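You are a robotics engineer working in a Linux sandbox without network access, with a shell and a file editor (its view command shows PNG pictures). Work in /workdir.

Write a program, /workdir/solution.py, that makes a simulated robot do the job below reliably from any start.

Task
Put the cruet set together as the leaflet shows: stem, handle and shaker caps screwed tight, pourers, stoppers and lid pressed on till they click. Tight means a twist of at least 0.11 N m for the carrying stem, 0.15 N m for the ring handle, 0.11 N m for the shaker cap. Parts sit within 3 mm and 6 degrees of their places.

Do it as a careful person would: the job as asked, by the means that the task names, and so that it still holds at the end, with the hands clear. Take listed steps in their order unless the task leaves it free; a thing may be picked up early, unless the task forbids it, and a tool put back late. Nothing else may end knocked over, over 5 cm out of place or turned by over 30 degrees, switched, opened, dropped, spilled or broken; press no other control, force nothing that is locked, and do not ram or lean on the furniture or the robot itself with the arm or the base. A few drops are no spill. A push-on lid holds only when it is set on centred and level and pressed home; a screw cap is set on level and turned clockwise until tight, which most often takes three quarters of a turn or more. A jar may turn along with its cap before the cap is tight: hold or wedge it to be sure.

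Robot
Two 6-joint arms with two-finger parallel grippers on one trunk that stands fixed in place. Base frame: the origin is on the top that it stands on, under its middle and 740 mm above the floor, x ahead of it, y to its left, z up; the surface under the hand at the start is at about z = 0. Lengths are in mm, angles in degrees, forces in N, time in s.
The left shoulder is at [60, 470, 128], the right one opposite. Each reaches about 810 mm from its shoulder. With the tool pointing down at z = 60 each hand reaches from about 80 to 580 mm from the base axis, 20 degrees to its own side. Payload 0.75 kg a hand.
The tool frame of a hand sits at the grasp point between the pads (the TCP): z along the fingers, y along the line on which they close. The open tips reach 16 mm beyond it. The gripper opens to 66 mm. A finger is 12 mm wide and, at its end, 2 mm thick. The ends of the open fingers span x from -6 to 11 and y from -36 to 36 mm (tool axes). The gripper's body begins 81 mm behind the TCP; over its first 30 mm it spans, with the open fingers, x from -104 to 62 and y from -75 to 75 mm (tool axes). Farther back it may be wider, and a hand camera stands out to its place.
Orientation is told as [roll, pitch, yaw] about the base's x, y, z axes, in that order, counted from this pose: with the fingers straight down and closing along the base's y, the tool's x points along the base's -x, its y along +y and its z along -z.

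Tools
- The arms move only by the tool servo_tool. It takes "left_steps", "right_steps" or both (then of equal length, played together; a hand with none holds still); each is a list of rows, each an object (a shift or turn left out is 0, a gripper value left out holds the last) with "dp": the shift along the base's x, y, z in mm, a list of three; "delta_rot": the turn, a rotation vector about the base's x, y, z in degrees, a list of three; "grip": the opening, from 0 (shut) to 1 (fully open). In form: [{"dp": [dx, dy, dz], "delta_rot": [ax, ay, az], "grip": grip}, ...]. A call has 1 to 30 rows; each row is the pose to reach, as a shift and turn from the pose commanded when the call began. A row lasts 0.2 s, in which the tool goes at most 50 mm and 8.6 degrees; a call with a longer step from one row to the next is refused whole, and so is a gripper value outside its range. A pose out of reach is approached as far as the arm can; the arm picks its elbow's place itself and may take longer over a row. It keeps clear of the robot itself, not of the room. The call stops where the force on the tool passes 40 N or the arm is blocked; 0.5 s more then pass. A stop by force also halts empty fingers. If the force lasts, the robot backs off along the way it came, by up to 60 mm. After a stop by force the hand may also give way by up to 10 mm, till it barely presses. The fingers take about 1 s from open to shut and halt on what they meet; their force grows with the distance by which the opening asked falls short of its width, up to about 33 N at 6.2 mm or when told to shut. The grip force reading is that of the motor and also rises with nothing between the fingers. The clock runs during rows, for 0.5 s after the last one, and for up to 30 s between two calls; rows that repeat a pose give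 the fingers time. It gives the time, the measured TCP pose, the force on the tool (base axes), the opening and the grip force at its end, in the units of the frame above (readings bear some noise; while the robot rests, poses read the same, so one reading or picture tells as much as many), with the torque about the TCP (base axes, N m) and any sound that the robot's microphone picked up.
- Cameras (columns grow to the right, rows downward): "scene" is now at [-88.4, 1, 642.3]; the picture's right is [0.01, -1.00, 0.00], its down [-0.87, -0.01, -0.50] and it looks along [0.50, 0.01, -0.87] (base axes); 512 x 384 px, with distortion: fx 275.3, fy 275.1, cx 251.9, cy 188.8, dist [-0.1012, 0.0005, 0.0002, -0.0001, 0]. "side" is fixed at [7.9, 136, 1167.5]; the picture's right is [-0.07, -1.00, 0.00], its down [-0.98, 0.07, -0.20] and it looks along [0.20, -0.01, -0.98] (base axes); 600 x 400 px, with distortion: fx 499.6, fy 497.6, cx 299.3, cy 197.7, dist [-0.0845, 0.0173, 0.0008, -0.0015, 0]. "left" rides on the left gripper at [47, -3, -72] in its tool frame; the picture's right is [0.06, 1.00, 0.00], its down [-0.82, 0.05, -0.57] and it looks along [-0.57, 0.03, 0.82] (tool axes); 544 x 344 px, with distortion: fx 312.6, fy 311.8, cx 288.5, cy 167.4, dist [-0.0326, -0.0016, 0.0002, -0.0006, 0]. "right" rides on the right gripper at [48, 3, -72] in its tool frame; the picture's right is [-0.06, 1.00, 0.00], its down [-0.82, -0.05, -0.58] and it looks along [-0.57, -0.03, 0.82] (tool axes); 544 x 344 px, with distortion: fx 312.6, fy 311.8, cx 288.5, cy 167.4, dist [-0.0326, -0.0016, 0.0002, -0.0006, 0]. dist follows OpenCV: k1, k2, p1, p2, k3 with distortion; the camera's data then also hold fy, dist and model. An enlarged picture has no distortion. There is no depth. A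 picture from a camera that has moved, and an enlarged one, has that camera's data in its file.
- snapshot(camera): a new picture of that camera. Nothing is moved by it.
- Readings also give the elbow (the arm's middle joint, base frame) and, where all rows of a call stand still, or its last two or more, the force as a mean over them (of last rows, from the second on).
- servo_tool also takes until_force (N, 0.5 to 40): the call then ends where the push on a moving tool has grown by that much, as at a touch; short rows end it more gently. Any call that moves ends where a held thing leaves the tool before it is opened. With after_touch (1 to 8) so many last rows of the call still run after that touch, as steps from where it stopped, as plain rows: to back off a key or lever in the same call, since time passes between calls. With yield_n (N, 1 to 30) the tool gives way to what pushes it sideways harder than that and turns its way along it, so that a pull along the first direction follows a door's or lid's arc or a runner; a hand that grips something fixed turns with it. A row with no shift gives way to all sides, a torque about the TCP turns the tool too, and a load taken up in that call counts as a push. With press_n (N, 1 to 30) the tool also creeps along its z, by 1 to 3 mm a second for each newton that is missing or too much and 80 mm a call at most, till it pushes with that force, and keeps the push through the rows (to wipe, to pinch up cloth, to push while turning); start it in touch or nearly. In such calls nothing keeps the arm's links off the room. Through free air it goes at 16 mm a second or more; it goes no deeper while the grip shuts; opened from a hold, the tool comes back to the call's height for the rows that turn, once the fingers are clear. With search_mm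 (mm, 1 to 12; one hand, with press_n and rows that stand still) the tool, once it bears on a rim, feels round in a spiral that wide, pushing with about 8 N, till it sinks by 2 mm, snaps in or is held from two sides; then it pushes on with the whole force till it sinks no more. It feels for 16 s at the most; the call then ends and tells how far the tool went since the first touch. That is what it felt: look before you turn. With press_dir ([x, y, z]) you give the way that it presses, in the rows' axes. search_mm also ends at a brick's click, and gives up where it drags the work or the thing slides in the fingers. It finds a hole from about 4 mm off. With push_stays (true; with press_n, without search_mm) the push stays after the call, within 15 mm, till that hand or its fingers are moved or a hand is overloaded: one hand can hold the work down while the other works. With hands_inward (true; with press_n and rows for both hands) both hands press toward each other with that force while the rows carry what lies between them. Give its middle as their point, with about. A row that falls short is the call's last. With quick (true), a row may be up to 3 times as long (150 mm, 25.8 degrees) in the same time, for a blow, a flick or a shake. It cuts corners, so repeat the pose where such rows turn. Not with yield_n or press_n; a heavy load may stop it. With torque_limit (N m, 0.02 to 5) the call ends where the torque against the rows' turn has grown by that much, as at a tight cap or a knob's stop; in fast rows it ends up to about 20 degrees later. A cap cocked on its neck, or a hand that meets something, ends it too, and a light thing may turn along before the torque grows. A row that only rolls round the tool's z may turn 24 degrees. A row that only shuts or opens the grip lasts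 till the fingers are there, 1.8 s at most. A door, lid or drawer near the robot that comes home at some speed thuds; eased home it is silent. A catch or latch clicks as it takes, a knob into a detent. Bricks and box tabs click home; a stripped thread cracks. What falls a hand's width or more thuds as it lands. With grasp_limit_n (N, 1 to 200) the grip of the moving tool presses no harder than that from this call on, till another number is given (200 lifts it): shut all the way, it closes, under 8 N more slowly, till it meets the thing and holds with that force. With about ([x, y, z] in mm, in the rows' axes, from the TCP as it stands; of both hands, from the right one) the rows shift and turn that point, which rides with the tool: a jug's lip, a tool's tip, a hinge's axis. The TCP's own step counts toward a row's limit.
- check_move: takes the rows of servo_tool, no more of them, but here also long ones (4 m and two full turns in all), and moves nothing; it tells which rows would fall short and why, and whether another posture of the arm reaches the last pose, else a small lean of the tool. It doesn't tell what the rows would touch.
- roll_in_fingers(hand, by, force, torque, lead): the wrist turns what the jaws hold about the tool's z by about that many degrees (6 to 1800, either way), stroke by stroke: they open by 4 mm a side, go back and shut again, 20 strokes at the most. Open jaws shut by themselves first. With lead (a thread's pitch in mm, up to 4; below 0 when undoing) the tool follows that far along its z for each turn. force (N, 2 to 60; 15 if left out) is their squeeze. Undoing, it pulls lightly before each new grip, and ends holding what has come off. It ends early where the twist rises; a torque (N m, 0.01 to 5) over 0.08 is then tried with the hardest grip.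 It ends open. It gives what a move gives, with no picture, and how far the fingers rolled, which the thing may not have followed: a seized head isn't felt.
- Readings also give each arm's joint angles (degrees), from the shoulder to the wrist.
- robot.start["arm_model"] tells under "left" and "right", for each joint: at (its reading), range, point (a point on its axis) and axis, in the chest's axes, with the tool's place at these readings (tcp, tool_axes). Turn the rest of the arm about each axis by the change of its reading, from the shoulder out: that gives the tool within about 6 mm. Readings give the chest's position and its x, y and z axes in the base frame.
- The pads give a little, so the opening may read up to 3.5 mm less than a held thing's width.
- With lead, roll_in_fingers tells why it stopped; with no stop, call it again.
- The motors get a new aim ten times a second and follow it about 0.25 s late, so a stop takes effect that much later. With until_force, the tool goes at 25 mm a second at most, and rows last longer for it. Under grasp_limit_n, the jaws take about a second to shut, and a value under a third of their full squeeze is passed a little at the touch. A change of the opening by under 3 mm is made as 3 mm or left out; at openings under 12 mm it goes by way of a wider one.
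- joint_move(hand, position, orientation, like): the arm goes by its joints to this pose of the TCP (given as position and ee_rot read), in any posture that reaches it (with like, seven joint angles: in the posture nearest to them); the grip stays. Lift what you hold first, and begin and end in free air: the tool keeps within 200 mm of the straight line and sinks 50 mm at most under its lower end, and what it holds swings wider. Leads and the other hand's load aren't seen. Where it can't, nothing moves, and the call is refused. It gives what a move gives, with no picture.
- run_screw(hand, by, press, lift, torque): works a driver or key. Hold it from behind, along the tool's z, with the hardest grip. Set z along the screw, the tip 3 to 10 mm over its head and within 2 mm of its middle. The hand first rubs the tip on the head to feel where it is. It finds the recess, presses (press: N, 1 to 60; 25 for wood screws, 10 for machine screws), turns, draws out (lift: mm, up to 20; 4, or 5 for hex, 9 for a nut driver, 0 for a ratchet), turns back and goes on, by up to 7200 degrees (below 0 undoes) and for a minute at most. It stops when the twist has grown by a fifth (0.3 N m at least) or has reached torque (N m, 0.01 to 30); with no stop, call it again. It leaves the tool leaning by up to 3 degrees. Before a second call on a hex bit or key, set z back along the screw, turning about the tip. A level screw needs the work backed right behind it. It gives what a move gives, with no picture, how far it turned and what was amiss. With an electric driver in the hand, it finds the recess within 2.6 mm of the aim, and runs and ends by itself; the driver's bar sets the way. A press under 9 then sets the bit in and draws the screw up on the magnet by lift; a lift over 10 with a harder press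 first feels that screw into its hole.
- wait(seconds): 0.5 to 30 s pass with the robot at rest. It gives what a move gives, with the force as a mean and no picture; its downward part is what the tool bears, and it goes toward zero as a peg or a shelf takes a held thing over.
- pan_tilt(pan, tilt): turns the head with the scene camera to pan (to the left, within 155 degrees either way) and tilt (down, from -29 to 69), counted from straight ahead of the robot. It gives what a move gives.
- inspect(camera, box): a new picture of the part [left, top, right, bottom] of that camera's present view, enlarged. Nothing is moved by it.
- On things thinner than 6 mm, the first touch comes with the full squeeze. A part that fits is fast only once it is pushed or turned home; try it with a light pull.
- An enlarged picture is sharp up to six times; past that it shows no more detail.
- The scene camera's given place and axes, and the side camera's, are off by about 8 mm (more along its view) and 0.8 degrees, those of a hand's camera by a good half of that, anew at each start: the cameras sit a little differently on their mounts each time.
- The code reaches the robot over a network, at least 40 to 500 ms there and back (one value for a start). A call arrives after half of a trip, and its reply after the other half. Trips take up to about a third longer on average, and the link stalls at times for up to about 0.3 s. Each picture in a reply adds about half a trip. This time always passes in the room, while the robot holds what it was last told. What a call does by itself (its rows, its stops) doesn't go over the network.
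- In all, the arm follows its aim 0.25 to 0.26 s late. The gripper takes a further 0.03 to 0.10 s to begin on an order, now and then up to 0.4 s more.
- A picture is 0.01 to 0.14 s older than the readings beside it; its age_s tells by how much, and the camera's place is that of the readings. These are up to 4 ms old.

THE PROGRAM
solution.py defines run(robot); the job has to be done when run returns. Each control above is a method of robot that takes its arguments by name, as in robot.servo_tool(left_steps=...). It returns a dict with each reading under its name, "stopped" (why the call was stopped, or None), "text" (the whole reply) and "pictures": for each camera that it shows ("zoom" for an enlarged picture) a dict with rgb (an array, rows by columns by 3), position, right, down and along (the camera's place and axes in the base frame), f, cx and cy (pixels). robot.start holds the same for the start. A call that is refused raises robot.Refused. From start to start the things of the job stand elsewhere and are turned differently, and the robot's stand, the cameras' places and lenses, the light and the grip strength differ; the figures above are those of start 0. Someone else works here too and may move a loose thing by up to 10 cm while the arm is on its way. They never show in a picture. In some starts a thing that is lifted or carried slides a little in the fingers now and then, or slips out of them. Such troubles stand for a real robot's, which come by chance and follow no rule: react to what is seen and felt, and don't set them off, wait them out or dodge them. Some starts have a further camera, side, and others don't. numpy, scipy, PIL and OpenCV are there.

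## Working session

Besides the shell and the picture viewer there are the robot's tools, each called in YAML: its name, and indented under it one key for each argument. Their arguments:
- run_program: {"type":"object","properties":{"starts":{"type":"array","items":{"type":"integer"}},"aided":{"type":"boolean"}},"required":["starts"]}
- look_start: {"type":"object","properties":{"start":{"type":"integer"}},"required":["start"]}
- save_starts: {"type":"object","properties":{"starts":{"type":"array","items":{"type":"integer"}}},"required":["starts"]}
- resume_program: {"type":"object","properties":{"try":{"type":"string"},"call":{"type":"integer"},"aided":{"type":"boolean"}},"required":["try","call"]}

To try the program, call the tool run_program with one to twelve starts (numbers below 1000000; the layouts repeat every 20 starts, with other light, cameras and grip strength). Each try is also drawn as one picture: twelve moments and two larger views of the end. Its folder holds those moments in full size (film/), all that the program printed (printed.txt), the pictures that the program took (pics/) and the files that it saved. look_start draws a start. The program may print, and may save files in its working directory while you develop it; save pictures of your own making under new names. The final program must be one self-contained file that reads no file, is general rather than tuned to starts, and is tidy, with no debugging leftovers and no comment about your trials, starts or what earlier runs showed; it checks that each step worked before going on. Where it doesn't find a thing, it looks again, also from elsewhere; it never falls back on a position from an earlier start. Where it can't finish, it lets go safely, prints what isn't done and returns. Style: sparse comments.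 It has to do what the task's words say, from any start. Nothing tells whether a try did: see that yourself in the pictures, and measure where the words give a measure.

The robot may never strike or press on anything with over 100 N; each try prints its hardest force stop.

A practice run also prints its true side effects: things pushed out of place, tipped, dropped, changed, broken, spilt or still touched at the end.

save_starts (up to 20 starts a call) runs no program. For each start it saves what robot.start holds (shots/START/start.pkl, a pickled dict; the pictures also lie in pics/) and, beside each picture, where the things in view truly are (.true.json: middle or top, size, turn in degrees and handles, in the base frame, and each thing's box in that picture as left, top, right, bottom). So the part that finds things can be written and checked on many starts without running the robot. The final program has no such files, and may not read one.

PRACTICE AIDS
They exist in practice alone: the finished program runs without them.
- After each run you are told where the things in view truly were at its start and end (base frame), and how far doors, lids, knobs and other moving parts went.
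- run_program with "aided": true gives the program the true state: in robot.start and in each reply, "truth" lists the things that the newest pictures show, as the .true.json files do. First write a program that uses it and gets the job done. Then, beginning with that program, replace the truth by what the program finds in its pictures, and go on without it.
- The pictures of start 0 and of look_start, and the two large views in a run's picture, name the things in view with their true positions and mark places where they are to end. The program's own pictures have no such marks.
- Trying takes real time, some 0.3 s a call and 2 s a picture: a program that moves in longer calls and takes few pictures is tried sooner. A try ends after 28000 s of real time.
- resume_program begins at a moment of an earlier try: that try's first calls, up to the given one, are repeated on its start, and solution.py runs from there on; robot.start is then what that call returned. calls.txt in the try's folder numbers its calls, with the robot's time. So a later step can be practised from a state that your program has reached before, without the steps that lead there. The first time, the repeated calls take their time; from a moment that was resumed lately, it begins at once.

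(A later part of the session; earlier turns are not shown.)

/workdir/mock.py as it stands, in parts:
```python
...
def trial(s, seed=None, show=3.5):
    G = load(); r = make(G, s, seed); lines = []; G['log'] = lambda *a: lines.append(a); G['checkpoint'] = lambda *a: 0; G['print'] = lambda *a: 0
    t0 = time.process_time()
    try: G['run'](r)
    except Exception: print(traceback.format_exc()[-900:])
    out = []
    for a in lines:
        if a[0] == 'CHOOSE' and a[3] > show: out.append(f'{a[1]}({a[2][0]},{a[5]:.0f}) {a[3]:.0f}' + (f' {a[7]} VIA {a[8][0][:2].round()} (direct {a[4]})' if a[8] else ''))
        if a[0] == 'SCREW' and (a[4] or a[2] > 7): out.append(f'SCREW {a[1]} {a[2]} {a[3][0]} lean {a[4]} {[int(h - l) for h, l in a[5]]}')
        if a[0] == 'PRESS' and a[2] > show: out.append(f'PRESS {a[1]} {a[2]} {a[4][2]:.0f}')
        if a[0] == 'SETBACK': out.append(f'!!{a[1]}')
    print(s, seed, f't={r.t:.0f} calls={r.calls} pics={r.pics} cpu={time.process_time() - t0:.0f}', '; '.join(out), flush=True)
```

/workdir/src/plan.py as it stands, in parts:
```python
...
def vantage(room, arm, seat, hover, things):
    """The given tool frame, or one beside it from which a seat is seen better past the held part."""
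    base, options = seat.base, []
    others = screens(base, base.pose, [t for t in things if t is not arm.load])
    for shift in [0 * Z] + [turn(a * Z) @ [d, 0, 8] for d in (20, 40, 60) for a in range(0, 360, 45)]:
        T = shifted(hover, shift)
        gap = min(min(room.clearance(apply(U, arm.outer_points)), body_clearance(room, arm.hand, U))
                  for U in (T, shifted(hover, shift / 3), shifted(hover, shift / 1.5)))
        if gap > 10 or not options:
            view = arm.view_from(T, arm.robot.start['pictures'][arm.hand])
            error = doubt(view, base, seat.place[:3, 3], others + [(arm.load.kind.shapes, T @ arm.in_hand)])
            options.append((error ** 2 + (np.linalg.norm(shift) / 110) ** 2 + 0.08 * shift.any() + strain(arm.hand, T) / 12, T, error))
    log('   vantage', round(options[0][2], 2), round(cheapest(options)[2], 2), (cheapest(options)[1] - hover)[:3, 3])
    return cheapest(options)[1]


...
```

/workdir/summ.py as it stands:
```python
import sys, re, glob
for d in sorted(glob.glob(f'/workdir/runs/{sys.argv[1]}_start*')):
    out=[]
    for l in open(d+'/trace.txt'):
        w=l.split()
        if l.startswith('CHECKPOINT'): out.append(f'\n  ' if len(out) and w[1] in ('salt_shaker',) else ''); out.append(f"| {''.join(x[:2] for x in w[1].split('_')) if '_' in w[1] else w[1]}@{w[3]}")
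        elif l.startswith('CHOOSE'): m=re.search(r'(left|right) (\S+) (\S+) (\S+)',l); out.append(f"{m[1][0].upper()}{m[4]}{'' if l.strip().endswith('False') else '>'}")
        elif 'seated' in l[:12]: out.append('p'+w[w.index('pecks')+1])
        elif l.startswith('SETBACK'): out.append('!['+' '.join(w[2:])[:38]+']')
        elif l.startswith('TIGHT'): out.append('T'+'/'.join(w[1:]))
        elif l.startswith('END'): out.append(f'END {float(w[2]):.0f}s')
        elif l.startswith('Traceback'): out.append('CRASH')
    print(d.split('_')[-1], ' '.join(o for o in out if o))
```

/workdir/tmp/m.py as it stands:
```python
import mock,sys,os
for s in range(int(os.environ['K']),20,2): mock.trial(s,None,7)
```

```bash
cd /workdir && python3 build.py src/devhook.py && python3 - <<'EOF'
import re
s=open('/workdir/mock.py').read()
if 'vantage' not in s:
    s=s.replace("        if a[0] == 'SETBACK'","        if a[0] == 'CHOOSE': nm, ln = a[1], a[5]\n        if a[0] == '   vantage' and (np.any(a[3]) or a[1] > 1): out.append(f'V {nm}({ln}) {a[1]}>{a[2]} {np.linalg.norm(a[3][:2]):.0f}')\n        if a[0] == 'SETBACK'")
    open('/workdir/mock.py','w').write(s)
EOF
(K=0 timeout 570 python3 - < tmp/m.py > tmp/m0.txt 2>&1 & K=1 timeout 570 python3 - < tmp/m.py > tmp/m1.txt 2>&1; wait); cat tmp/m0.txt tmp/m1.txt | cut -c1-600
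```

```text
2037 lines
0 None t=987 calls=539 pics=227 cpu=12 V oil cruet(10) 0.66>0.46 20; V vinegar stopper(68) 0.64>0.34 40; salt shaker(l,30) 9; V salt cap(15) 0.5>0.29 20; SCREW salt cap 7.0 r lean -8 [170]; SCREW pepper cap 7.5 r lean -8 [170]; V pot(20) 1.11>0.5 20; V ring(5) 0.77>0.33 20
2 None t=1013 calls=559 pics=232 cpu=29 V stem(25) 0.87>0.66 40; V oil cruet(25) 0.63>0.4 20; oil pourer(l,90) 13 ends VIA [417. 222.] (direct 28.5); V oil stopper(78) 0.73>0.53 20; vinegar stopper(r,88) 9; V vinegar stopper(88) 0.81>0.62 20; V salt shaker(20) 0.76>0.58 40; SCREW salt cap 7.8 l lean -8 [170]; SCREW pepper cap 7.4 r lean -8 [170]; V ring(5) 0.76>0.57 20
4 None t=974 calls=546 pics=234 cpu=9 V stem(15) 0.91>0.72 40; V oil cruet(10) 0.66>0.47 20; V vinegar cruet(10) 0.58>0.47 20; SCREW salt cap 7.4 l lean -8 [170]; SCREW pepper cap 6.9 r lean -8 [200]; V pot(15) 0.67>0.41 20; ring(r,15) 8; V ring(15) 9.0>0.37 20; SCREW ring 15.6 r lean -15 [140, 120]
6 None t=956 calls=526 pics=226 cpu=9 V stem(15) 0.94>0.71 40; V oil cruet(10) 0.75>0.47 20; V vinegar cruet(10) 0.58>0.47 20; V vinegar stopper(78) 0.76>0.6 20; SCREW salt cap 7.5 l lean -8 [160]; SCREW pepper cap 6.7 r lean -8 [200]; V pot(15) 0.69>0.47 20; V ring(5) 0.76>0.54 20
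8 None t=1015 calls=545 pics=226 cpu=11 V stem(20) 1.32>0.61 40; V oil cruet(30) 0.64>0.46 20; V oil pourer(30) 0.85>0.46 40; V vinegar pourer(73) 0.55>0.43 20; V oil stopper(78) 0.74>0.6 20; vinegar stopper(r,93) 9; V salt cap(15) 0.53>0.26 20; SCREW salt cap 7.4 r lean 8 [170]; SCREW pepper cap 7.0 r lean 8 [180]; V pot(15) 0.62>0.43 20; V ring(0) 0.7>0.41 20
10 None t=1035 calls=550 pics=230 cpu=16 V stem(5) 0.78>0.57 20; V oil cruet(10) 0.6>0.45 20; V vinegar cruet(10) 0.61>0.47 20; vinegar pourer(r,73) 8; V vinegar pourer(73) 0.56>0.43 20; V oil stopper(78) 0.72>0.53 20; vinegar stopper(r,83) 12; V vinegar stopper(83) 0.78>0.58 20; salt shaker(l,15) 14  VIA [200. 180.] (direct 15.0); V salt shaker(15) 0.79>0.61 40; pepper shaker(r,5) 12; SCREW salt cap 7.1 l lean -8 [170]; SCREW pepper cap 6.6 r lean -8 [200]; V ring(0) 0.69>0.4 20
12 None t=954 calls=522 pics=226 cpu=9 V stem(5) 0.77>0.58 20; V oil cruet(10) 0.65>0.48 20; V vinegar cruet(10) 0.58>0.46 20; SCREW salt cap 7.2 l lean -8 [170]; SCREW pepper cap 6.8 r lean -8 [200]; V ring(10) 0.82>0.69 20
14 None t=968 calls=524 pics=225 cpu=34 V oil cruet(10) 0.63>0.4 20; oil pourer(l,68) 8; vinegar pourer(r,63) 14; V vinegar stopper(73) 0.7>0.52 20; salt shaker(l,30) 9; V pepper shaker(20) 0.93>0.46 20; SCREW salt cap 7.4 r lean -8 [160]; SCREW pepper cap 7.0 r lean -8 [190]; V pot(20) 1.05>0.47 20; ring(r,35) 14; V ring(35) 9.0>0.67 40
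16 None t=1051 calls=572 pics=235 cpu=39 V oil cruet(10) 0.66>0.4 20; oil stopper(l,90) 13 ends VIA [298. 389.] (direct 98.7); V oil stopper(78) 0.72>0.51 20; vinegar stopper(r,90) 10  VIA [ 338. -349.] (direct 14.2); V vinegar stopper(68) 0.65>0.32 40; salt shaker(l,30) 10; V salt shaker(30) 6.07>1.65 40; V salt cap(20) 9.0>0.38 20; SCREW salt cap 7.2 r lean -8 [160]; SCREW pepper cap 7.1 r lean -8 [180]; V pot(20) 0.67>0.41 20; V ring(0) 0.7>0.42 20
18 None t=1016 calls=545 pics=230 cpu=14 V oil cruet(10) 0.57>0.4 20; V vinegar cruet(10) 0.51>0.4 20; vinegar pourer(r,63) 12; V oil stopper(78) 0.73>0.58 20; V vinegar stopper(73) 0.7>0.52 20; SCREW salt cap 7.3 r lean -8 [170]; SCREW pepper cap 7.4 r lean -8 [180]; V pot(20) 1.12>0.46 20; ring(r,15) 13  VIA [160. 120.] (direct 16.4); V ring(10) 2.33>0.35 20
1 None t=963 calls=529 pics=226 cpu=10 V stem(10) 0.89>0.58 40; V oil cruet(10) 0.98>0.48 20; V vinegar cruet(10) 0.58>0.46 20; V oil stopper(78) 0.73>0.6 20; vinegar stopper(r,83) 13; V vinegar stopper(83) 0.79>0.63 20; SCREW salt cap 7.4 l lean -8 [170]; SCREW pepper cap 6.7 r lean -8 [200]; V pot(15) 0.74>0.43 20; V ring(5) 0.76>0.59 20
3 None t=1027 calls=543 pics=229 cpu=15 V oil cruet(10) 0.74>0.47 20; V vinegar cruet(10) 0.58>0.46 20; vinegar pourer(r,68) 11; V oil stopper(83) 0.75>0.55 20; vinegar stopper(r,83) 12; V vinegar stopper(83) 0.78>0.57 20; salt shaker(l,15) 14  VIA [200. 180.] (direct 15.7); SCREW salt cap 7.0 l lean -8 [170]; SCREW pepper cap 6.7 r lean -8 [210]; V ring(5) 0.77>0.55 20
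5 None t=1027 calls=552 pics=228 cpu=12 V oil cruet(10) 1.0>0.42 20; V vinegar cruet(10) 0.47>0.38 20; oil stopper(l,88) 12; V oil stopper(88) 0.79>0.66 20; V vinegar stopper(73) 0.7>0.47 20; V salt shaker(35) 0.67>0.48 20; SCREW salt cap 7.1 r lean -8 [170]; SCREW pepper cap 7.7 r lean -8 [160]; V pot(20) 1.05>0.48 20; V ring(10) 2.04>0.33 20
7 None t=969 calls=526 pics=225 cpu=10 V stem(15) 0.95>0.64 40; V oil cruet(10) 0.98>0.46 20; V vinegar cruet(10) 0.58>0.46 20; vinegar pourer(r,73) 8; V vinegar pourer(73) 0.56>0.44 20; V oil stopper(83) 0.77>0.56 20; vinegar stopper(r,78) 7; V vinegar stopper(78) 0.75>0.57 20; SCREW salt cap 7.5 l lean -8 [170]; SCREW pepper cap 6.6 r lean -8 [200]; V pot(15) 0.62>0.43 20; V ring(0) 0.7>0.48 20
9 None t=1011 calls=556 pics=234 cpu=21 V stem(0) 0.75>0.48 20; V oil cruet(10) 0.77>0.41 20; V vinegar cruet(10) 0.51>0.39 20; vinegar pourer(r,90) 9  VIA [ 246. -168.] (direct 15.1); V oil stopper(78) 0.74>0.53 20; salt shaker(l,0) 15  VIA [200. 120.] (direct 15.7); SCREW salt cap 7.1 r lean -8 [170]; SCREW pepper cap 7.5 r lean -8 [170]; ring(r,15) 7; V ring(15) 9.0>0.36 20
11 None t=1018 calls=553 pics=231 cpu=17 V stem(15) 0.86>0.67 40; V oil cruet(10) 0.98>0.46 20; V vinegar cruet(10) 0.58>0.46 20; V oil stopper(83) 0.78>0.6 20; vinegar stopper(r,90) 10  VIA [ 318. -349.] (direct 14.0); V vinegar stopper(73) 0.71>0.52 20; SCREW salt cap 7.4 l lean -8 [170]; SCREW pepper cap 6.6 r lean -8 [200]; V ring(0) 0.68>0.41 20
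13 None t=1047 calls=582 pics=239 cpu=41 V oil cruet(10) 0.57>0.4 20; V vinegar cruet(15) 0.7>0.39 20; oil pourer(l,90) 13 ends VIA [297. 382.] (direct 45.9); V oil stopper(78) 0.74>0.52 20; vinegar stopper(r,90) 10  VIA [ 198. -111.] (direct 17.3); V vinegar stopper(73) 0.69>0.49 20; V pepper shaker(20) 0.81>0.56 40; SCREW salt cap 7.5 r lean -8 [170]; SCREW pepper cap 7.2 r lean -8 [200]; V pot(15) 0.72>0.49 20; ring(r,0) 12  VIA [ 200. -100.] (direct 29.4); V ring(10) 0.84>0.71 20
15 None t=1057 calls=574 pics=238 cpu=37 V stem(5) 0.81>0.62 20; V oil cruet(25) 0.65>0.39 20; oil pourer(l,90) 17  VIA [389. 376.] (direct 19.7); V oil stopper(78) 0.73>0.54 20; vinegar stopper(r,93) 10; pepper shaker(r,5) 10  VIA [100.   0.] (direct inf); SCREW salt cap 7.9 l lean -8 [150]; V pepper cap(30) 9.0>0.5 20; SCREW pepper cap 6.6 l lean -8 [210]; V pot(15) 0.67>0.44 20; ring(r,5) 12  VIA [100.   0.] (direct 23.3); V ring(5) 0.67>0.39 20
17 None t=958 calls=525 pics=225 cpu=9 V stem(20) 1.18>0.79 40; V oil cruet(10) 0.97>0.46 20; V vinegar cruet(10) 0.58>0.45 20; V vinegar stopper(73) 0.7>0.49 20; SCREW salt cap 7.7 l lean -8 [160]; SCREW pepper cap 6.7 r lean -8 [210]; V pot(15) 0.61>0.42 20; V ring(15) 9.0>0.35 20
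19 None t=951 calls=524 pics=226 cpu=9 V stem(15) 0.95>0.67 40; V oil cruet(10) 0.98>0.46 20; V vinegar stopper(73) 0.71>0.51 20; SCREW salt cap 7.5 l lean -8 [170]; SCREW pepper cap 6.6 r lean -8 [200]; V pot(15) 0.74>0.46 20; V ring(5) 0.76>0.55 20
```

```bash
cd /workdir && sed -i 's/0.08 \* shift.any()/0.3 * shift.any()/' src/plan.py && python3 build.py src/devhook.py && cp -r src tmp/src_ctx8 && (timeout 500 python3 svy.py 0 2 > tmp/s0.txt 2>&1 & timeout 500 python3 svy.py 1 2 > tmp/s1.txt 2>&1; wait); cat tmp/s0.txt tmp/s1.txt | cut -c1-200 | tail -50
```

```text
2037 lines
020_start140 28s [] []
020_start153 28s [] []
023_start160 46s [] []
023_start173 27s [] []
024_start181 26s [] []
024_start184 26s [] ['pepper shaker 0.52', 'pepper shaker 0.52']
024_start186 24s [] []
024_start189 25s [] []
024_start194 40s [] []
024_start198 27s [] []
025_start200 30s [] []
025_start202 29s [] []
025_start204 28s [] []
025_start206 28s [] []
025_start208 40s [] []
025_start210 24s [] ['pepper cap 0.52', 'pepper cap 0.52']
020_start142 28s [] []
020_start155 25s [] []
023_start162 28s [] []
023_start175 26s [] []
024_start183 25s [] []
024_start185 32s [] []
024_start187 25s [] []
024_start190 23s [] ['pepper cap 0.46', 'pepper cap 0.46']
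024_start196 29s [] ['pepper cap 0.51', 'pepper cap 0.51']
024_start199 33s [] ['oil cruet 0.52', 'oil cruet 0.52']
025_start201 26s [] []
025_start203 25s [] ['pepper cap 0.45', 'pepper cap 0.45']
025_start205 28s [] ['pepper cap 0.54', 'pepper cap 0.54']
025_start207 36s [] []
025_start209 26s [] []
025_start211 28s [] []
026_start224 25s [] []
```

run_program:
  starts: [247,253,254,255,256,241,243,245,250,252,257,259]
  aided: true

```text
start 247: the program ran to its end; ended at 1412 s after 916 calls; force stops 0; side effects: none; picture: runs/027_start247/film.png
truly, at the start (base frame, mm): cruet block middle [278.0, -52.0, 23.0], turned -72.0 degrees; oil cruet middle [355.0, 248.0, 57.0], turned -100.0 degrees; vinegar cruet middle [365.0, -357.0, 50.0], turned -89.0 degrees; salt shaker middle [200.0, 289.0, 35.0], turned -100.0 degrees; pepper shaker middle [205.0, -374.0, 35.0], turned -89.0 degrees; toothpick pot middle [180.0, 169.0, 39.0], turned -100.0 degrees; carrying stem middle [353.0, 142.0, 69.0], turned -100.0 degrees; ring handle middle [379.0, -257.0, 34.0], turned -89.0 degrees; oil pourer middle [299.0, 192.0, 17.0], turned 173.0 degrees; oil stopper middle [241.0, 193.0, 12.0], turned -25.0 degrees; vinegar pourer middle [307.0, -342.0, 17.0], turned 80.0 degrees; vinegar stopper middle [251.0, -300.0, 12.0], turned -58.0 degrees; shaker cap middle [190.0, 230.0, 11.0], turned -100.0 degrees; shaker cap middle [204.0, -314.0, 11.0], turned -89.0 degrees; toothpick lid middle [204.0, -252.0, 14.0], turned -89.0 degrees; parts tray middle [274.0, 216.0, 9.0], turned -100.0 degrees
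truly, at the end (base frame, mm): cruet block middle [279.0, -54.0, 23.0], turned -73.0 degrees; oil cruet middle [294.0, 17.0, 66.0], turned -93.0 degrees; vinegar cruet middle [333.0, -103.0, 59.0], turned 179.0 degrees; salt shaker middle [228.0, -1.0, 44.0], turned 105.0 degrees; pepper shaker middle [267.0, -127.0, 44.0], turned 105.0 degrees; toothpick pot middle [247.0, -64.0, 48.0], turned 69.0 degrees; carrying stem middle [313.0, -43.0, 100.0], turned 173.0 degrees; ring handle middle [313.0, -43.0, 185.0], turned 109.0 degrees; oil pourer middle [294.0, 17.0, 125.0], turned -121.0 degrees; oil stopper middle [294.0, 17.0, 140.0], turned 76.0 degrees; vinegar pourer middle [333.0, -103.0, 112.0], turned -167.0 degrees; vinegar stopper middle [333.0, -103.0, 127.0], turned -96.0 degrees; shaker cap middle [228.0, -1.0, 72.0], turned -11.0 degrees; shaker cap middle [267.0, -127.0, 72.0], turned -28.0 degrees; toothpick lid middle [247.0, -64.0, 85.0], turned 64.0 degrees; parts tray middle [289.0, -313.0, 9.0], turned -89.0 degrees
The cruet set is put together.

start 253: the program ran to its end; ended at 1709 s after 1029 calls; force stops 2, the hardest at 40 N; side effects: none; picture: runs/027_start253/film.png
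truly, at the start (base frame, mm): cruet block middle [325.0, 0.0, 23.0], turned -29.0 degrees; oil cruet middle [405.0, 295.0, 57.0], turned -90.0 degrees; vinegar cruet middle [405.0, -295.0, 50.0], turned -90.0 degrees; salt shaker middle [245.0, 310.0, 35.0], turned -90.0 degrees; pepper shaker middle [245.0, -310.0, 35.0], turned -90.0 degrees; toothpick pot middle [245.0, 188.0, 39.0], turned -90.0 degrees; carrying stem middle [420.0, 190.0, 69.0], turned -90.0 degrees; ring handle middle [420.0, -195.0, 34.0], turned -90.0 degrees; oil pourer middle [298.0, 314.0, 17.0], turned -122.0 degrees; oil stopper middle [385.0, 239.0, 12.0], turned -94.0 degrees; vinegar pourer middle [325.0, -310.0, 24.0], turned -90.0 degrees; vinegar stopper middle [364.0, -219.0, 12.0], turned 3.0 degrees; shaker cap middle [245.0, 250.0, 11.0], turned -90.0 degrees; shaker cap middle [245.0, -250.0, 11.0], turned -90.0 degrees; toothpick lid middle [245.0, -188.0, 14.0], turned -90.0 degrees; parts tray middle [330.0, 250.0, 9.0], turned -90.0 degrees
truly, at the end (base frame, mm): cruet block middle [325.0, 4.0, 23.0], turned -27.0 degrees; oil cruet middle [285.0, 66.0, 66.0], turned 47.0 degrees; vinegar cruet middle [397.0, 8.0, 59.0], turned 120.0 degrees; salt shaker middle [251.0, 5.0, 44.0], turned 151.0 degrees; pepper shaker middle [368.0, -56.0, 44.0], turned -119.0 degrees; toothpick pot middle [309.0, -25.0, 48.0], turned 116.0 degrees; carrying stem middle [341.0, 36.0, 100.0], turned -146.0 degrees; ring handle middle [341.0, 36.0, 185.0], turned -39.0 degrees; oil pourer middle [285.0, 66.0, 125.0], turned -17.0 degrees; oil stopper middle [285.0, 66.0, 140.0], turned 61.0 degrees; vinegar pourer middle [397.0, 8.0, 112.0], turned -133.0 degrees; vinegar stopper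 middle [397.0, 8.0, 127.0], turned 107.0 degrees; shaker cap middle [251.0, 5.0, 72.0], turned 45.0 degrees; shaker cap middle [368.0, -56.0, 72.0], turned 32.0 degrees; toothpick lid middle [309.0, -25.0, 85.0], turned 3.0 degrees; parts tray middle [329.0, 250.0, 9.0], turned -90.0 degrees
Setback: the vinegar stopper has not clicked
Setback: the vinegar stopper has not clicked
The cruet set is put together.

start 254: the program ran to its end; ended at 1570 s after 1000 calls; force stops 0; side effects: none; picture: runs/027_start254/film.png
truly, at the start (base frame, mm): cruet block middle [286.0, -49.0, 23.0], turned -24.0 degrees; oil cruet middle [402.0, 235.0, 57.0], turned -90.0 degrees; vinegar cruet middle [405.0, -345.0, 50.0], turned -90.0 degrees; salt shaker middle [242.0, 249.0, 35.0], turned -90.0 degrees; pepper shaker middle [245.0, -360.0, 35.0], turned -90.0 degrees; toothpick pot middle [243.0, 127.0, 39.0], turned -90.0 degrees; carrying stem middle [418.0, 130.0, 69.0], turned -90.0 degrees; ring handle middle [420.0, -245.0, 34.0], turned -90.0 degrees; oil pourer middle [342.0, 236.0, 17.0], turned 14.0 degrees; oil stopper middle [290.0, 238.0, 12.0], turned 110.0 degrees; vinegar pourer middle [297.0, -384.0, 17.0], turned -148.0 degrees; vinegar stopper middle [301.0, -308.0, 12.0], turned -103.0 degrees; shaker cap middle [242.0, 189.0, 11.0], turned -90.0 degrees; shaker cap middle [245.0, -300.0, 11.0], turned -90.0 degrees; toothpick lid middle [245.0, -238.0, 14.0], turned -90.0 degrees; parts tray middle [327.0, 189.0, 9.0], turned -90.0 degrees
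truly, at the end (base frame, mm): cruet block middle [286.0, -51.0, 23.0], turned -25.0 degrees; oil cruet middle [243.0, 8.0, 66.0], turned 45.0 degrees; vinegar cruet middle [359.0, -45.0, 59.0], turned 124.0 degrees; salt shaker middle [212.0, -53.0, 44.0], turned 63.0 degrees; pepper shaker middle [332.0, -109.0, 44.0], turned 153.0 degrees; toothpick pot middle [272.0, -81.0, 48.0], turned -114.0 degrees; carrying stem middle [301.0, -19.0, 100.0], turned -157.0 degrees; ring handle middle [301.0, -19.0, 185.0], turned 151.0 degrees; oil pourer middle [243.0, 8.0, 125.0], turned 134.0 degrees; oil stopper middle [243.0, 8.0, 140.0], turned 63.0 degrees; vinegar pourer middle [359.0, -45.0, 112.0], turned -132.0 degrees; vinegar stopper middle [359.0, -45.0, 127.0], turned -73.0 degrees; shaker cap middle [212.0, -53.0, 72.0], turned -145.0 degrees; shaker cap middle [332.0, -109.0, 72.0], turned 2.0 degrees; toothpick lid middle [272.0, -81.0, 85.0], turned -9.0 degrees; parts tray middle [327.0, -303.0, 9.0], turned -89.0 degrees
The cruet set is put together.

start 255: the program ran to its end; ended at 1655 s after 1057 calls; force stops 0; side effects: none; picture: runs/027_start255/film.png
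truly, at the start (base frame, mm): cruet block middle [325.0, 56.0, 23.0], turned 161.0 degrees; oil cruet middle [403.0, 305.0, 57.0], turned 42.0 degrees; vinegar cruet middle [397.0, -249.0, 50.0], turned -96.0 degrees; salt shaker middle [245.0, 360.0, 35.0], turned -90.0 degrees; pepper shaker middle [236.0, -246.0, 35.0], turned -96.0 degrees; toothpick pot middle [245.0, 238.0, 39.0], turned -90.0 degrees; carrying stem middle [420.0, 240.0, 69.0], turned -90.0 degrees; ring handle middle [423.0, -151.0, 34.0], turned -96.0 degrees; oil pourer middle [298.0, 379.0, 17.0], turned 116.0 degrees; oil stopper middle [326.0, 271.0, 12.0], turned -21.0 degrees; vinegar pourer middle [315.0, -255.0, 24.0], turned -96.0 degrees; vinegar stopper middle [320.0, -215.0, 12.0], turned 18.0 degrees; shaker cap middle [245.0, 300.0, 11.0], turned -90.0 degrees; shaker cap middle [243.0, -186.0, 11.0], turned -96.0 degrees; toothpick lid middle [249.0, -125.0, 14.0], turned -96.0 degrees; parts tray middle [330.0, 300.0, 9.0], turned -90.0 degrees
truly, at the end (base frame, mm): cruet block middle [325.0, 55.0, 23.0], turned 162.0 degrees; oil cruet middle [373.0, 1.0, 66.0], turned 26.0 degrees; vinegar cruet middle [253.0, 41.0, 59.0], turned 50.0 degrees; salt shaker middle [398.0, 65.0, 44.0], turned 69.0 degrees; pepper shaker middle [273.0, 107.0, 44.0], turned 69.0 degrees; toothpick pot middle [336.0, 87.0, 48.0], turned 10.0 degrees; carrying stem middle [314.0, 21.0, 100.0], turned -153.0 degrees; ring handle middle [314.0, 21.0, 185.0], turned 161.0 degrees; oil pourer middle [373.0, 1.0, 125.0], turned 10.0 degrees; oil stopper middle [373.0, 1.0, 140.0], turned 88.0 degrees; vinegar pourer middle [253.0, 41.0, 112.0], turned -50.0 degrees; vinegar stopper middle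 [253.0, 41.0, 127.0], turned -132.0 degrees; shaker cap middle [398.0, 65.0, 72.0], turned -125.0 degrees; shaker cap middle [273.0, 107.0, 72.0], turned 17.0 degrees; toothpick lid middle [336.0, 87.0, 85.0], turned 141.0 degrees; parts tray middle [329.0, 301.0, 9.0], turned -90.0 degrees
The cruet set is put together.

start 256: the program ran to its end; ended at 1534 s after 925 calls; force stops 0; side effects: none; picture: runs/027_start256/film.png
truly, at the start (base frame, mm): cruet block middle [266.0, -66.0, 23.0], turned -12.0 degrees; oil cruet middle [350.0, 237.0, 57.0], turned -89.0 degrees; vinegar cruet middle [365.0, -341.0, 50.0], turned -87.0 degrees; salt shaker middle [190.0, 250.0, 35.0], turned -89.0 degrees; pepper shaker middle [206.0, -363.0, 35.0], turned -87.0 degrees; toothpick pot middle [191.0, 128.0, 39.0], turned -89.0 degrees; carrying stem middle [366.0, 132.0, 69.0], turned -89.0 degrees; ring handle middle [376.0, -240.0, 34.0], turned -87.0 degrees; oil pourer middle [320.0, 173.0, 17.0], turned -154.0 degrees; oil stopper middle [252.0, 241.0, 12.0], turned 48.0 degrees; vinegar pourer middle [286.0, -360.0, 24.0], turned -87.0 degrees; vinegar stopper middle [280.0, -272.0, 12.0], turned -172.0 degrees; shaker cap middle [190.0, 190.0, 11.0], turned -89.0 degrees; shaker cap middle [203.0, -303.0, 11.0], turned -87.0 degrees; toothpick lid middle [201.0, -241.0, 14.0], turned -87.0 degrees; parts tray middle [275.0, 191.0, 9.0], turned -89.0 degrees
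truly, at the end (base frame, mm): cruet block middle [267.0, -69.0, 23.0], turned -13.0 degrees; oil cruet middle [213.0, -21.0, 66.0], turned 66.0 degrees; vinegar cruet middle [337.0, -48.0, 59.0], turned 153.0 degrees; salt shaker middle [195.0, -86.0, 44.0], turned -105.0 degrees; pepper shaker middle [324.0, -116.0, 44.0], turned 165.0 degrees; toothpick pot middle [259.0, -101.0, 48.0], turned -11.0 degrees; carrying stem middle [275.0, -34.0, 100.0], turned -177.0 degrees; ring handle middle [275.0, -34.0, 185.0], turned -18.0 degrees; oil pourer middle [213.0, -21.0, 125.0], turned 3.0 degrees; oil stopper middle [213.0, -21.0, 140.0], turned 29.0 degrees; vinegar pourer middle [337.0, -48.0, 112.0], turned -55.0 degrees; vinegar stopper middle [337.0, -48.0, 127.0], turned -51.0 degrees; shaker cap middle [195.0, -86.0, 72.0], turned -135.0 degrees; shaker cap middle [324.0, -116.0, 72.0], turned 31.0 degrees; toothpick lid middle [259.0, -101.0, 85.0], turned -145.0 degrees; parts tray middle [286.0, -302.0, 9.0], turned -87.0 degrees
The cruet set is put together.

start 241: the program ran to its end; ended at 1433 s after 902 calls; force stops 0; side effects: none; picture: runs/027_start241/film.png
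truly, at the start (base frame, mm): cruet block middle [278.0, -37.0, 23.0], turned -88.0 degrees; oil cruet middle [355.0, 245.0, 57.0], turned -90.0 degrees; vinegar cruet middle [373.0, -315.0, 50.0], turned -88.0 degrees; salt shaker middle [195.0, 260.0, 35.0], turned -90.0 degrees; pepper shaker middle [214.0, -336.0, 35.0], turned -88.0 degrees; toothpick pot middle [195.0, 138.0, 39.0], turned -90.0 degrees; carrying stem middle [370.0, 140.0, 69.0], turned -90.0 degrees; ring handle middle [384.0, -214.0, 34.0], turned -88.0 degrees; oil pourer middle [275.0, 260.0, 24.0], turned -90.0 degrees; oil stopper middle [311.0, 171.0, 12.0], turned -174.0 degrees; vinegar pourer middle [262.0, -280.0, 17.0], turned -13.0 degrees; vinegar stopper middle [314.0, -293.0, 12.0], turned -124.0 degrees; shaker cap middle [195.0, 200.0, 11.0], turned -90.0 degrees; shaker cap middle [211.0, -276.0, 11.0], turned -88.0 degrees; toothpick lid middle [209.0, -214.0, 14.0], turned -88.0 degrees; parts tray middle [280.0, 200.0, 9.0], turned -90.0 degrees
truly, at the end (base frame, mm): cruet block middle [278.0, -39.0, 23.0], turned -89.0 degrees; oil cruet middle [313.0, 25.0, 66.0], turned -48.0 degrees; vinegar cruet middle [316.0, -101.0, 59.0], turned 155.0 degrees; salt shaker middle [244.0, 27.0, 44.0], turned 89.0 degrees; pepper shaker middle [247.0, -105.0, 44.0], turned -1.0 degrees; toothpick pot middle [246.0, -39.0, 48.0], turned 92.0 degrees; carrying stem middle [314.0, -38.0, 100.0], turned -164.0 degrees; ring handle middle [314.0, -38.0, 185.0], turned 95.0 degrees; oil pourer middle [313.0, 25.0, 125.0], turned 106.0 degrees; oil stopper middle [313.0, 25.0, 140.0], turned 47.0 degrees; vinegar pourer middle [316.0, -101.0, 112.0], turned -116.0 degrees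; vinegar stopper middle [316.0, -101.0, 127.0], turned 169.0 degrees; shaker cap middle [244.0, 27.0, 72.0], turned -134.0 degrees; shaker cap middle [247.0, -105.0, 72.0], turned -88.0 degrees; toothpick lid middle [246.0, -39.0, 86.0], turned 50.0 degrees; parts tray middle [295.0, -273.0, 9.0], turned -88.0 degrees
The cruet set is put together.

start 243: the program ran to its end; ended at 1587 s after 1009 calls; force stops 0; side effects: none; picture: runs/027_start243/film.png
truly, at the start (base frame, mm): cruet block middle [169.0, 15.0, 23.0], turned -89.0 degrees; oil cruet middle [265.0, 267.0, 57.0], turned -113.0 degrees; vinegar cruet middle [259.0, -272.0, 50.0], turned -88.0 degrees; salt shaker middle [95.0, 310.0, 35.0], turned -90.0 degrees; pepper shaker middle [100.0, -293.0, 35.0], turned -88.0 degrees; toothpick pot middle [95.0, 188.0, 39.0], turned -90.0 degrees; carrying stem middle [270.0, 190.0, 69.0], turned -90.0 degrees; ring handle middle [270.0, -172.0, 34.0], turned -88.0 degrees; oil pourer middle [175.0, 310.0, 24.0], turned -90.0 degrees; oil stopper middle [147.0, 235.0, 12.0], turned 145.0 degrees; vinegar pourer middle [187.0, -264.0, 17.0], turned 7.0 degrees; vinegar stopper middle [200.0, -222.0, 12.0], turned -67.0 degrees; shaker cap middle [95.0, 250.0, 11.0], turned -90.0 degrees; shaker cap middle [97.0, -233.0, 11.0], turned -88.0 degrees; toothpick lid middle [95.0, -171.0, 14.0], turned -88.0 degrees; leaflet middle [456.0, 317.0, 133.0], turned -96.0 degrees
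truly, at the end (base frame, mm): cruet block middle [172.0, 18.0, 23.0], turned -87.0 degrees; oil cruet middle [205.0, 83.0, 66.0], turned -140.0 degrees; vinegar cruet middle [211.0, -43.0, 59.0], turned 160.0 degrees; salt shaker middle [136.0, 82.0, 44.0], turned 2.0 degrees; pepper shaker middle [142.0, -49.0, 44.0], turned -179.0 degrees; toothpick pot middle [139.0, 17.0, 48.0], turned 49.0 degrees; carrying stem middle [208.0, 20.0, 100.0], turned -118.0 degrees; ring handle middle [208.0, 20.0, 185.0], turned -82.0 degrees; oil pourer middle [205.0, 83.0, 125.0], turned -102.0 degrees; oil stopper middle [205.0, 83.0, 140.0], turned 83.0 degrees; vinegar pourer middle [211.0, -43.0, 112.0], turned 136.0 degrees; vinegar stopper middle [211.0, -43.0, 127.0], turned -129.0 degrees; shaker cap middle [136.0, 82.0, 72.0], turned -57.0 degrees; shaker cap middle [142.0, -49.0, 72.0], turned -58.0 degrees; toothpick lid middle [139.0, 17.0, 85.0], turned 48.0 degrees; leaflet middle [456.0, 317.0, 133.0], turned -96.0 degrees
The cruet set is put together.

start 245: the program ran to its end; ended at 1696 s after 1027 calls; force stops 0; side effects: none; picture: runs/027_start245/film.png
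truly, at the start (base frame, mm): cruet block middle [273.0, -30.0, 23.0], turned 9.0 degrees; oil cruet middle [355.0, 245.0, 57.0], turned -90.0 degrees; vinegar cruet middle [349.0, -342.0, 50.0], turned -91.0 degrees; salt shaker middle [195.0, 260.0, 35.0], turned -90.0 degrees; pepper shaker middle [189.0, -356.0, 35.0], turned -91.0 degrees; toothpick pot middle [195.0, 138.0, 39.0], turned -90.0 degrees; carrying stem middle [370.0, 140.0, 69.0], turned -90.0 degrees; ring handle middle [365.0, -243.0, 34.0], turned -91.0 degrees; oil pourer middle [275.0, 260.0, 24.0], turned -90.0 degrees; oil stopper middle [281.0, 186.0, 12.0], turned 100.0 degrees; vinegar pourer middle [269.0, -357.0, 24.0], turned -91.0 degrees; vinegar stopper middle [292.0, -305.0, 12.0], turned -110.0 degrees; shaker cap middle [195.0, 200.0, 11.0], turned -90.0 degrees; shaker cap middle [190.0, -296.0, 11.0], turned -91.0 degrees; toothpick lid middle [190.0, -234.0, 14.0], turned -91.0 degrees; parts tray middle [275.0, -297.0, 9.0], turned -91.0 degrees
truly, at the end (base frame, mm): cruet block middle [273.0, -29.0, 23.0], turned 9.0 degrees; oil cruet middle [206.0, -4.0, 66.0], turned 76.0 degrees; vinegar cruet middle [330.0, 17.0, 59.0], turned -177.0 degrees; salt shaker middle [213.0, -72.0, 44.0], turned 97.0 degrees; pepper shaker middle [344.0, -51.0, 44.0], turned -173.0 degrees; toothpick pot middle [278.0, -61.0, 48.0], turned -79.0 degrees; carrying stem middle [268.0, 7.0, 100.0], turned -29.0 degrees; ring handle middle [268.0, 7.0, 185.0], turned -171.0 degrees; oil pourer middle [206.0, -4.0, 125.0], turned -171.0 degrees; oil stopper middle [206.0, -4.0, 140.0], turned 170.0 degrees; vinegar pourer middle [330.0, 17.0, 112.0], turned -130.0 degrees; vinegar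 stopper middle [330.0, 17.0, 127.0], turned -97.0 degrees; shaker cap middle [213.0, -72.0, 72.0], turned -129.0 degrees; shaker cap middle [344.0, -51.0, 72.0], turned 35.0 degrees; toothpick lid middle [277.0, -61.0, 86.0], turned -127.0 degrees; parts tray middle [272.0, -298.0, 9.0], turned -91.0 degrees
Setback: the stem is not where it was put
The cruet set is put together.

start 250: the program ran to its end; ended at 1655 s after 925 calls; force stops 0; side effects: none; picture: runs/027_start250/film.png
truly, at the start (base frame, mm): cruet block middle [169.0, -15.0, 23.0], turned -95.0 degrees; oil cruet middle [257.0, 296.0, 57.0], turned -90.0 degrees; vinegar cruet middle [255.0, -295.0, 50.0], turned -90.0 degrees; salt shaker middle [97.0, 310.0, 35.0], turned -90.0 degrees; pepper shaker middle [95.0, -310.0, 35.0], turned -90.0 degrees; toothpick pot middle [98.0, 188.0, 39.0], turned -90.0 degrees; carrying stem middle [273.0, 191.0, 69.0], turned -90.0 degrees; ring handle middle [270.0, -195.0, 34.0], turned -90.0 degrees; oil pourer middle [177.0, 310.0, 24.0], turned -90.0 degrees; oil stopper middle [208.0, 242.0, 12.0], turned -38.0 degrees; vinegar pourer middle [152.0, -299.0, 17.0], turned -149.0 degrees; vinegar stopper middle [195.0, -265.0, 12.0], turned 83.0 degrees; shaker cap middle [97.0, 250.0, 11.0], turned -90.0 degrees; shaker cap middle [95.0, -250.0, 11.0], turned -90.0 degrees; toothpick lid middle [95.0, -188.0, 14.0], turned -90.0 degrees; leaflet middle [452.0, 257.0, 133.0], turned -92.0 degrees
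truly, at the end (base frame, mm): cruet block middle [170.0, -17.0, 23.0], turned -96.0 degrees; oil cruet middle [213.0, 42.0, 66.0], turned -114.0 degrees; vinegar cruet middle [200.0, -82.0, 59.0], turned 159.0 degrees; salt shaker middle [144.0, 52.0, 44.0], turned -8.0 degrees; pepper shaker middle [131.0, -79.0, 44.0], turned -98.0 degrees; toothpick pot middle [137.0, -14.0, 48.0], turned 126.0 degrees; carrying stem middle [206.0, -20.0, 100.0], turned -172.0 degrees; ring handle middle [206.0, -20.0, 185.0], turned 83.0 degrees; oil pourer middle [213.0, 42.0, 125.0], turned -109.0 degrees; oil stopper middle [213.0, 42.0, 140.0], turned 149.0 degrees; vinegar pourer middle [200.0, -82.0, 112.0], turned 179.0 degrees; vinegar stopper middle [200.0, -82.0, 127.0], turned 91.0 degrees; shaker cap middle [144.0, 52.0, 72.0], turned -67.0 degrees; shaker cap middle [131.0, -79.0, 72.0], turned -128.0 degrees; toothpick lid middle [137.0, -14.0, 86.0], turned 39.0 degrees; leaflet middle [452.0, 257.0, 133.0], turned -92.0 degrees
The cruet set is put together.

start 252: the program ran to its end; ended at 1814 s after 1089 calls; force stops 0; side effects: none; picture: runs/027_start252/film.png
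truly, at the start (base frame, mm): cruet block middle [265.0, -5.0, 23.0], turned -85.0 degrees; oil cruet middle [351.0, 297.0, 57.0], turned -87.0 degrees; vinegar cruet middle [355.0, -295.0, 50.0], turned -90.0 degrees; salt shaker middle [190.0, 304.0, 35.0], turned -87.0 degrees; pepper shaker middle [195.0, -310.0, 35.0], turned -90.0 degrees; toothpick pot middle [197.0, 182.0, 39.0], turned -87.0 degrees; carrying stem middle [371.0, 193.0, 69.0], turned -87.0 degrees; ring handle middle [370.0, -195.0, 34.0], turned -90.0 degrees; oil pourer middle [313.0, 237.0, 17.0], turned -176.0 degrees; oil stopper middle [273.0, 248.0, 15.0], turned -87.0 degrees; vinegar pourer middle [275.0, -310.0, 24.0], turned -90.0 degrees; vinegar stopper middle [275.0, -250.0, 15.0], turned -90.0 degrees; shaker cap middle [194.0, 244.0, 11.0], turned -87.0 degrees; shaker cap middle [195.0, -250.0, 11.0], turned -90.0 degrees; toothpick lid middle [195.0, -188.0, 14.0], turned -90.0 degrees; parts tray middle [280.0, -250.0, 9.0], turned -90.0 degrees
truly, at the end (base frame, mm): cruet block middle [266.0, -6.0, 23.0], turned -86.0 degrees; oil cruet middle [297.0, 58.0, 66.0], turned -96.0 degrees; vinegar cruet middle [305.0, -67.0, 59.0], turned 169.0 degrees; salt shaker middle [228.0, 57.0, 44.0], turned -178.0 degrees; pepper shaker middle [238.0, -75.0, 44.0], turned 2.0 degrees; toothpick pot middle [233.0, -9.0, 48.0], turned 138.0 degrees; carrying stem middle [302.0, -4.0, 100.0], turned -173.0 degrees; ring handle middle [302.0, -4.0, 185.0], turned -86.0 degrees; oil pourer middle [297.0, 58.0, 125.0], turned 118.0 degrees; oil stopper middle [297.0, 58.0, 140.0], turned -172.0 degrees; vinegar pourer middle [305.0, -67.0, 112.0], turned -100.0 degrees; vinegar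 stopper middle [305.0, -67.0, 127.0], turned -132.0 degrees; shaker cap middle [228.0, 57.0, 72.0], turned -130.0 degrees; shaker cap middle [238.0, -75.0, 72.0], turned -88.0 degrees; toothpick lid middle [233.0, -9.0, 85.0], turned 48.0 degrees; parts tray middle [277.0, -253.0, 9.0], turned -90.0 degrees
The cruet set is put together.

start 257: the program ran to its end; ended at 1630 s after 988 calls; force stops 0; side effects: none; picture: runs/027_start257/film.png
truly, at the start (base frame, mm): cruet block middle [342.0, -47.0, 23.0], turned -76.0 degrees; oil cruet middle [457.0, 249.0, 57.0], turned -90.0 degrees; vinegar cruet middle [455.0, -345.0, 50.0], turned -90.0 degrees; salt shaker middle [297.0, 264.0, 35.0], turned -90.0 degrees; pepper shaker middle [295.0, -360.0, 35.0], turned -90.0 degrees; toothpick pot middle [297.0, 142.0, 39.0], turned -90.0 degrees; carrying stem middle [472.0, 144.0, 69.0], turned -90.0 degrees; ring handle middle [470.0, -245.0, 34.0], turned -90.0 degrees; oil pourer middle [377.0, 264.0, 24.0], turned -90.0 degrees; oil stopper middle [377.0, 204.0, 15.0], turned -90.0 degrees; vinegar pourer middle [375.0, -360.0, 24.0], turned -90.0 degrees; vinegar stopper middle [364.0, -310.0, 12.0], turned 37.0 degrees; shaker cap middle [297.0, 204.0, 11.0], turned -90.0 degrees; shaker cap middle [295.0, -300.0, 11.0], turned -90.0 degrees; toothpick lid middle [295.0, -238.0, 14.0], turned -90.0 degrees; parts tray middle [382.0, 204.0, 9.0], turned -90.0 degrees
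truly, at the end (base frame, mm): cruet block middle [343.0, -47.0, 23.0], turned -76.0 degrees; oil cruet middle [362.0, 23.0, 66.0], turned -100.0 degrees; vinegar cruet middle [393.0, -100.0, 59.0], turned 175.0 degrees; salt shaker middle [295.0, 9.0, 44.0], turned -168.0 degrees; pepper shaker middle [327.0, -119.0, 44.0], turned 102.0 degrees; toothpick pot middle [311.0, -55.0, 48.0], turned 97.0 degrees; carrying stem middle [378.0, -38.0, 100.0], turned 178.0 degrees; ring handle middle [378.0, -38.0, 185.0], turned 90.0 degrees; oil pourer middle [362.0, 23.0, 125.0], turned -179.0 degrees; oil stopper middle [362.0, 23.0, 140.0], turned -139.0 degrees; vinegar pourer middle [393.0, -100.0, 112.0], turned -123.0 degrees; vinegar stopper middle [393.0, -100.0, 127.0], turned -161.0 degrees; shaker cap middle [295.0, 9.0, 72.0], turned -14.0 degrees; shaker cap middle [327.0, -119.0, 72.0], turned 12.0 degrees; toothpick lid middle [311.0, -55.0, 85.0], turned 59.0 degrees; parts tray middle [379.0, -301.0, 9.0], turned -90.0 degrees
Setback: the salt shaker has slipped out of the fingers
The cruet set is put together.

start 259: the program ran to its end; ended at 1794 s after 1311 calls; force stops 0; side effects: none; picture: runs/027_start259/film.png
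truly, at the start (base frame, mm): cruet block middle [271.0, -58.0, 23.0], turned -98.0 degrees; oil cruet middle [362.0, 243.0, 57.0], turned -95.0 degrees; vinegar cruet middle [355.0, -342.0, 50.0], turned -89.0 degrees; salt shaker middle [204.0, 272.0, 35.0], turned -95.0 degrees; pepper shaker middle [196.0, -360.0, 35.0], turned -89.0 degrees; toothpick pot middle [194.0, 151.0, 39.0], turned -95.0 degrees; carrying stem middle [368.0, 137.0, 69.0], turned -95.0 degrees; ring handle middle [368.0, -242.0, 34.0], turned -89.0 degrees; oil pourer middle [284.0, 265.0, 24.0], turned -95.0 degrees; oil stopper middle [279.0, 205.0, 15.0], turned -95.0 degrees; vinegar pourer middle [276.0, -359.0, 24.0], turned -89.0 degrees; vinegar stopper middle [317.0, -282.0, 12.0], turned -15.0 degrees; shaker cap middle [199.0, 212.0, 11.0], turned -95.0 degrees; shaker cap middle [194.0, -300.0, 11.0], turned -89.0 degrees; toothpick lid middle [193.0, -238.0, 14.0], turned -89.0 degrees; parts tray middle [284.0, 205.0, 9.0], turned -95.0 degrees
truly, at the end (base frame, mm): cruet block middle [273.0, -62.0, 23.0], turned -100.0 degrees; oil cruet middle [320.0, -7.0, 66.0], turned -127.0 degrees; vinegar cruet middle [298.0, -131.0, 59.0], turned 156.0 degrees; salt shaker middle [252.0, 9.0, 44.0], turned 168.0 degrees; pepper shaker middle [230.0, -121.0, 44.0], turned 78.0 degrees; toothpick pot middle [241.0, -56.0, 48.0], turned 75.0 degrees; carrying stem middle [309.0, -68.0, 100.0], turned -174.0 degrees; ring handle middle [309.0, -68.0, 185.0], turned 82.0 degrees; oil pourer middle [320.0, -7.0, 125.0], turned 165.0 degrees; oil stopper middle [320.0, -7.0, 140.0], turned -123.0 degrees; vinegar pourer middle [298.0, -131.0, 112.0], turned -124.0 degrees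; vinegar stopper middle [298.0, -131.0, 127.0], turned -115.0 degrees; shaker cap middle [252.0, 9.0, 72.0], turned -152.0 degrees; shaker cap middle [230.0, -121.0, 72.0], turned -132.0 degrees; toothpick lid middle [241.0, -56.0, 85.0], turned 34.0 degrees; parts tray middle [279.0, -299.0, 9.0], turned -89.0 degrees
Setback: the oil stopper does not go into its place
The cruet set is put together.
```

```bash
cd /workdir && python3 summ.py 027
```

```text
start241 | stem@50 L10 p1 T1484/13/34 | oicr@162 L10 p3 | vicr@209 R10 p1 | oipo@240 L0 p3 | vipo@302 R68 p1 | oist@351 L78 L78 p1 | vist@401 R73 p1 
   | sash@447 L15 p1 | pesh@481 R15 p2 | saca@520 L10 p1 T548/12/58 | peca@606 R10 p1 T554/15/41 | pot@693 L15 p3 | lid@744 R5 p1 | ring@776 R5 p1 T1460/14/38 END 1432s
start243 | stem@47 L0 p5 T1496/13/32 | oicr@185 L10 p1 | vicr@219 R10 p1 | oipo@251 L5 p1 | vipo@296 R90> R63 p1 | oist@363 L78 p1 | vist@412 R73 R73 p3 
   | sash@480 L15> L20 p1 | pesh@531 R0 p1 | saca@564 L5 p4 T554/10/33 | peca@676 R10 p1 T566/14/57 | pot@775 L5 p4 | lid@828 R5 p1 | ring@872 R5 p1 T1460/14/42 END 1586s
start245 | stem@50 L5 p12 ![stem is not where it was put] R63 p1 T1484/10/33 | oicr@270 L10 p1 | vicr@302 R10 p1 | oipo@335 L0 p2 | vipo@392 R10 p1 | oist@438 L78 p2 | vist@495 R73 p2 
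   | sash@547 L35 p3 | pesh@594 R15 p1 | saca@626 L10 p2 T548/15/45 | peca@734 R0 p1 T554/13/39 | pot@818 R20 p3 | lid@868 R5 p1 | ring@901 R10 p1 T1466/11/36 END 1694s
start247 | stem@50 L15 p1 T1502/11/31 | oicr@166 L10 p1 | vicr@197 R10 p1 | oipo@228 L68 p2 | vipo@283 R68 p2 | oist@335 L78 p4 | vist@401 R88 p1 
   | sash@444 L15 p1 | pesh@476 R15 p1 | saca@513 L5 p1 T554/11/37 | peca@615 R5 p1 T548/13/40 | pot@708 L15 p2 | lid@751 R5 p1 | ring@794 R0 p1 T1466/13/40 END 1411s
start250 | stem@50 L5 p2 T1460/10/35 | oicr@161 L10 p1 | vicr@197 R10 p1 | oipo@230 L5 p1 | vipo@275 R90> R68 p1 | oist@345 L78 p2 | vist@399 R90> R73 p1 
   | sash@468 L15> L15 p1 | pesh@517 R5 p2 | saca@558 L5 p2 T566/8/42 | peca@646 R5 p1 T548/10/47 | pot@724 L10 p1 | lid@759 R5 p2 | ring@802 R0 p1 T1466/12/38 END 1653s
start252 | stem@50 L5 p1 T1460/11/36 | oicr@156 L10 p2 | vicr@200 R10 p1 | oipo@234 L68 p1 | vipo@282 R0 p1 | oist@326 L0 p6 | vist@414 R0 p1 
   | sash@457 L15 p12 | pesh@588 R15 p5 | saca@657 L5 p1 T548/9/34 | peca@736 R10 p1 T554/8/40 | pot@830 L10 p3 | lid@876 R5 p2 | ring@932 R10 p4 T1465/11/41 END 1811s
start253 | stem@50 L5 p1 T1496/13/33 | oicr@157 L10 p1 | vicr@188 R15 p1 | oipo@221 L90> L68 p1 | vipo@285 R15 p1 | oist@330 L78 p1 | vist@376 R73 R90> L73 p8 ![vinegar stopper has not clicked] ![vinegar stopper has not clicked] 
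   | sash@550 L15 p1 | pesh@582 R20 p1 | saca@615 L5 p1 T560/11/41 | peca@715 R0 p1 T560/10/49 | pot@799 L15 p1 | lid@831 R5 p1 | ring@877 R0> L10 p1 T1478/14/40 END 1707s
start254 | stem@50 L10 p1 T1490/13/30 | oicr@160 L10 p1 | vicr@196 R10 p1 | oipo@231 L83 p7 | vipo@330 R100> R63 p1 | oist@396 L88 p1 | vist@443 R68 p1 
   | sash@488 L30 p1 | pesh@520 R20 p1 | saca@554 L10 p5 T554/13/45 | peca@683 R0 p1 T554/10/36 | pot@770 R20 p1 | lid@802 R5 p4 | ring@872 R5 p1 T1472/13/37 END 1568s
start255 | stem@50 L5 p1 T1496/10/30 | oicr@162 L25 p1 | vicr@194 R10 p1 | oipo@228 L90> L68 p5 | vipo@327 R10 p1 | oist@375 L78 L78 p2 | vist@433 R88 p1 
   | sash@478 L15 p4 | pesh@544 R5> L15 p3 | saca@611 L0 p1 T554/11/41 | peca@696 L35 p1 T554/10/52 | pot@778 L15 p2 | lid@818 L20 p1 | ring@866 R5> L5 p6 T1465/11/38 END 1654s
start256 | stem@50 L10 p1 T1490/11/33 | oicr@159 L10 p1 | vicr@193 R10 p1 | oipo@226 L68 p1 | vipo@272 R0 p1 | oist@318 L90> L90> L78 p4 | vist@413 R68 p2 
   | sash@466 L30 p1 | pesh@503 R15 p1 | saca@538 L20 p1 T548/8/38 | peca@634 R0 p1 T548/13/54 | pot@718 R20 p1 | lid@755 R5 p1 | ring@799 R0 p1 T1472/11/47 END 1533s
start257 | stem@50 L20 p1 T1502/10/31 | oicr@169 L10 p1 | vicr@201 R10 p1 | oipo@232 L5 p1 | vipo@279 R0 p1 | oist@323 L10 p1 | vist@370 R73 p1 
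   | sash@415 L15 ![salt shaker has slipped out of the fin] L58 p3 | pesh@482 R15 p3 | saca@531 L5 p1 T554/9/52 | peca@618 R0 p1 T560/13/68 | pot@712 L15 p3 | lid@761 R5 p1 | ring@805 R15 p2 T1477/13/39 END 1628s
start259 | stem@50 L15 p9 T1454/10/37 | oicr@227 L10 p2 | vicr@265 R10 p1 | oipo@300 L5 p5 | vipo@387 R0 p2 | oist@441 L10 ![oil stopper does not go into its place] p1 | vist@732 R73 R88 p2 
   | sash@791 L15 p6 | pesh@869 R15 p1 | saca@901 L10 p1 T554/12/61 | peca@989 R10 p1 T548/11/65 | pot@1074 L15 p4 | lid@1133 R5 p1 | ring@1177 R0 p2 T1460/11/35 END 1793s
```

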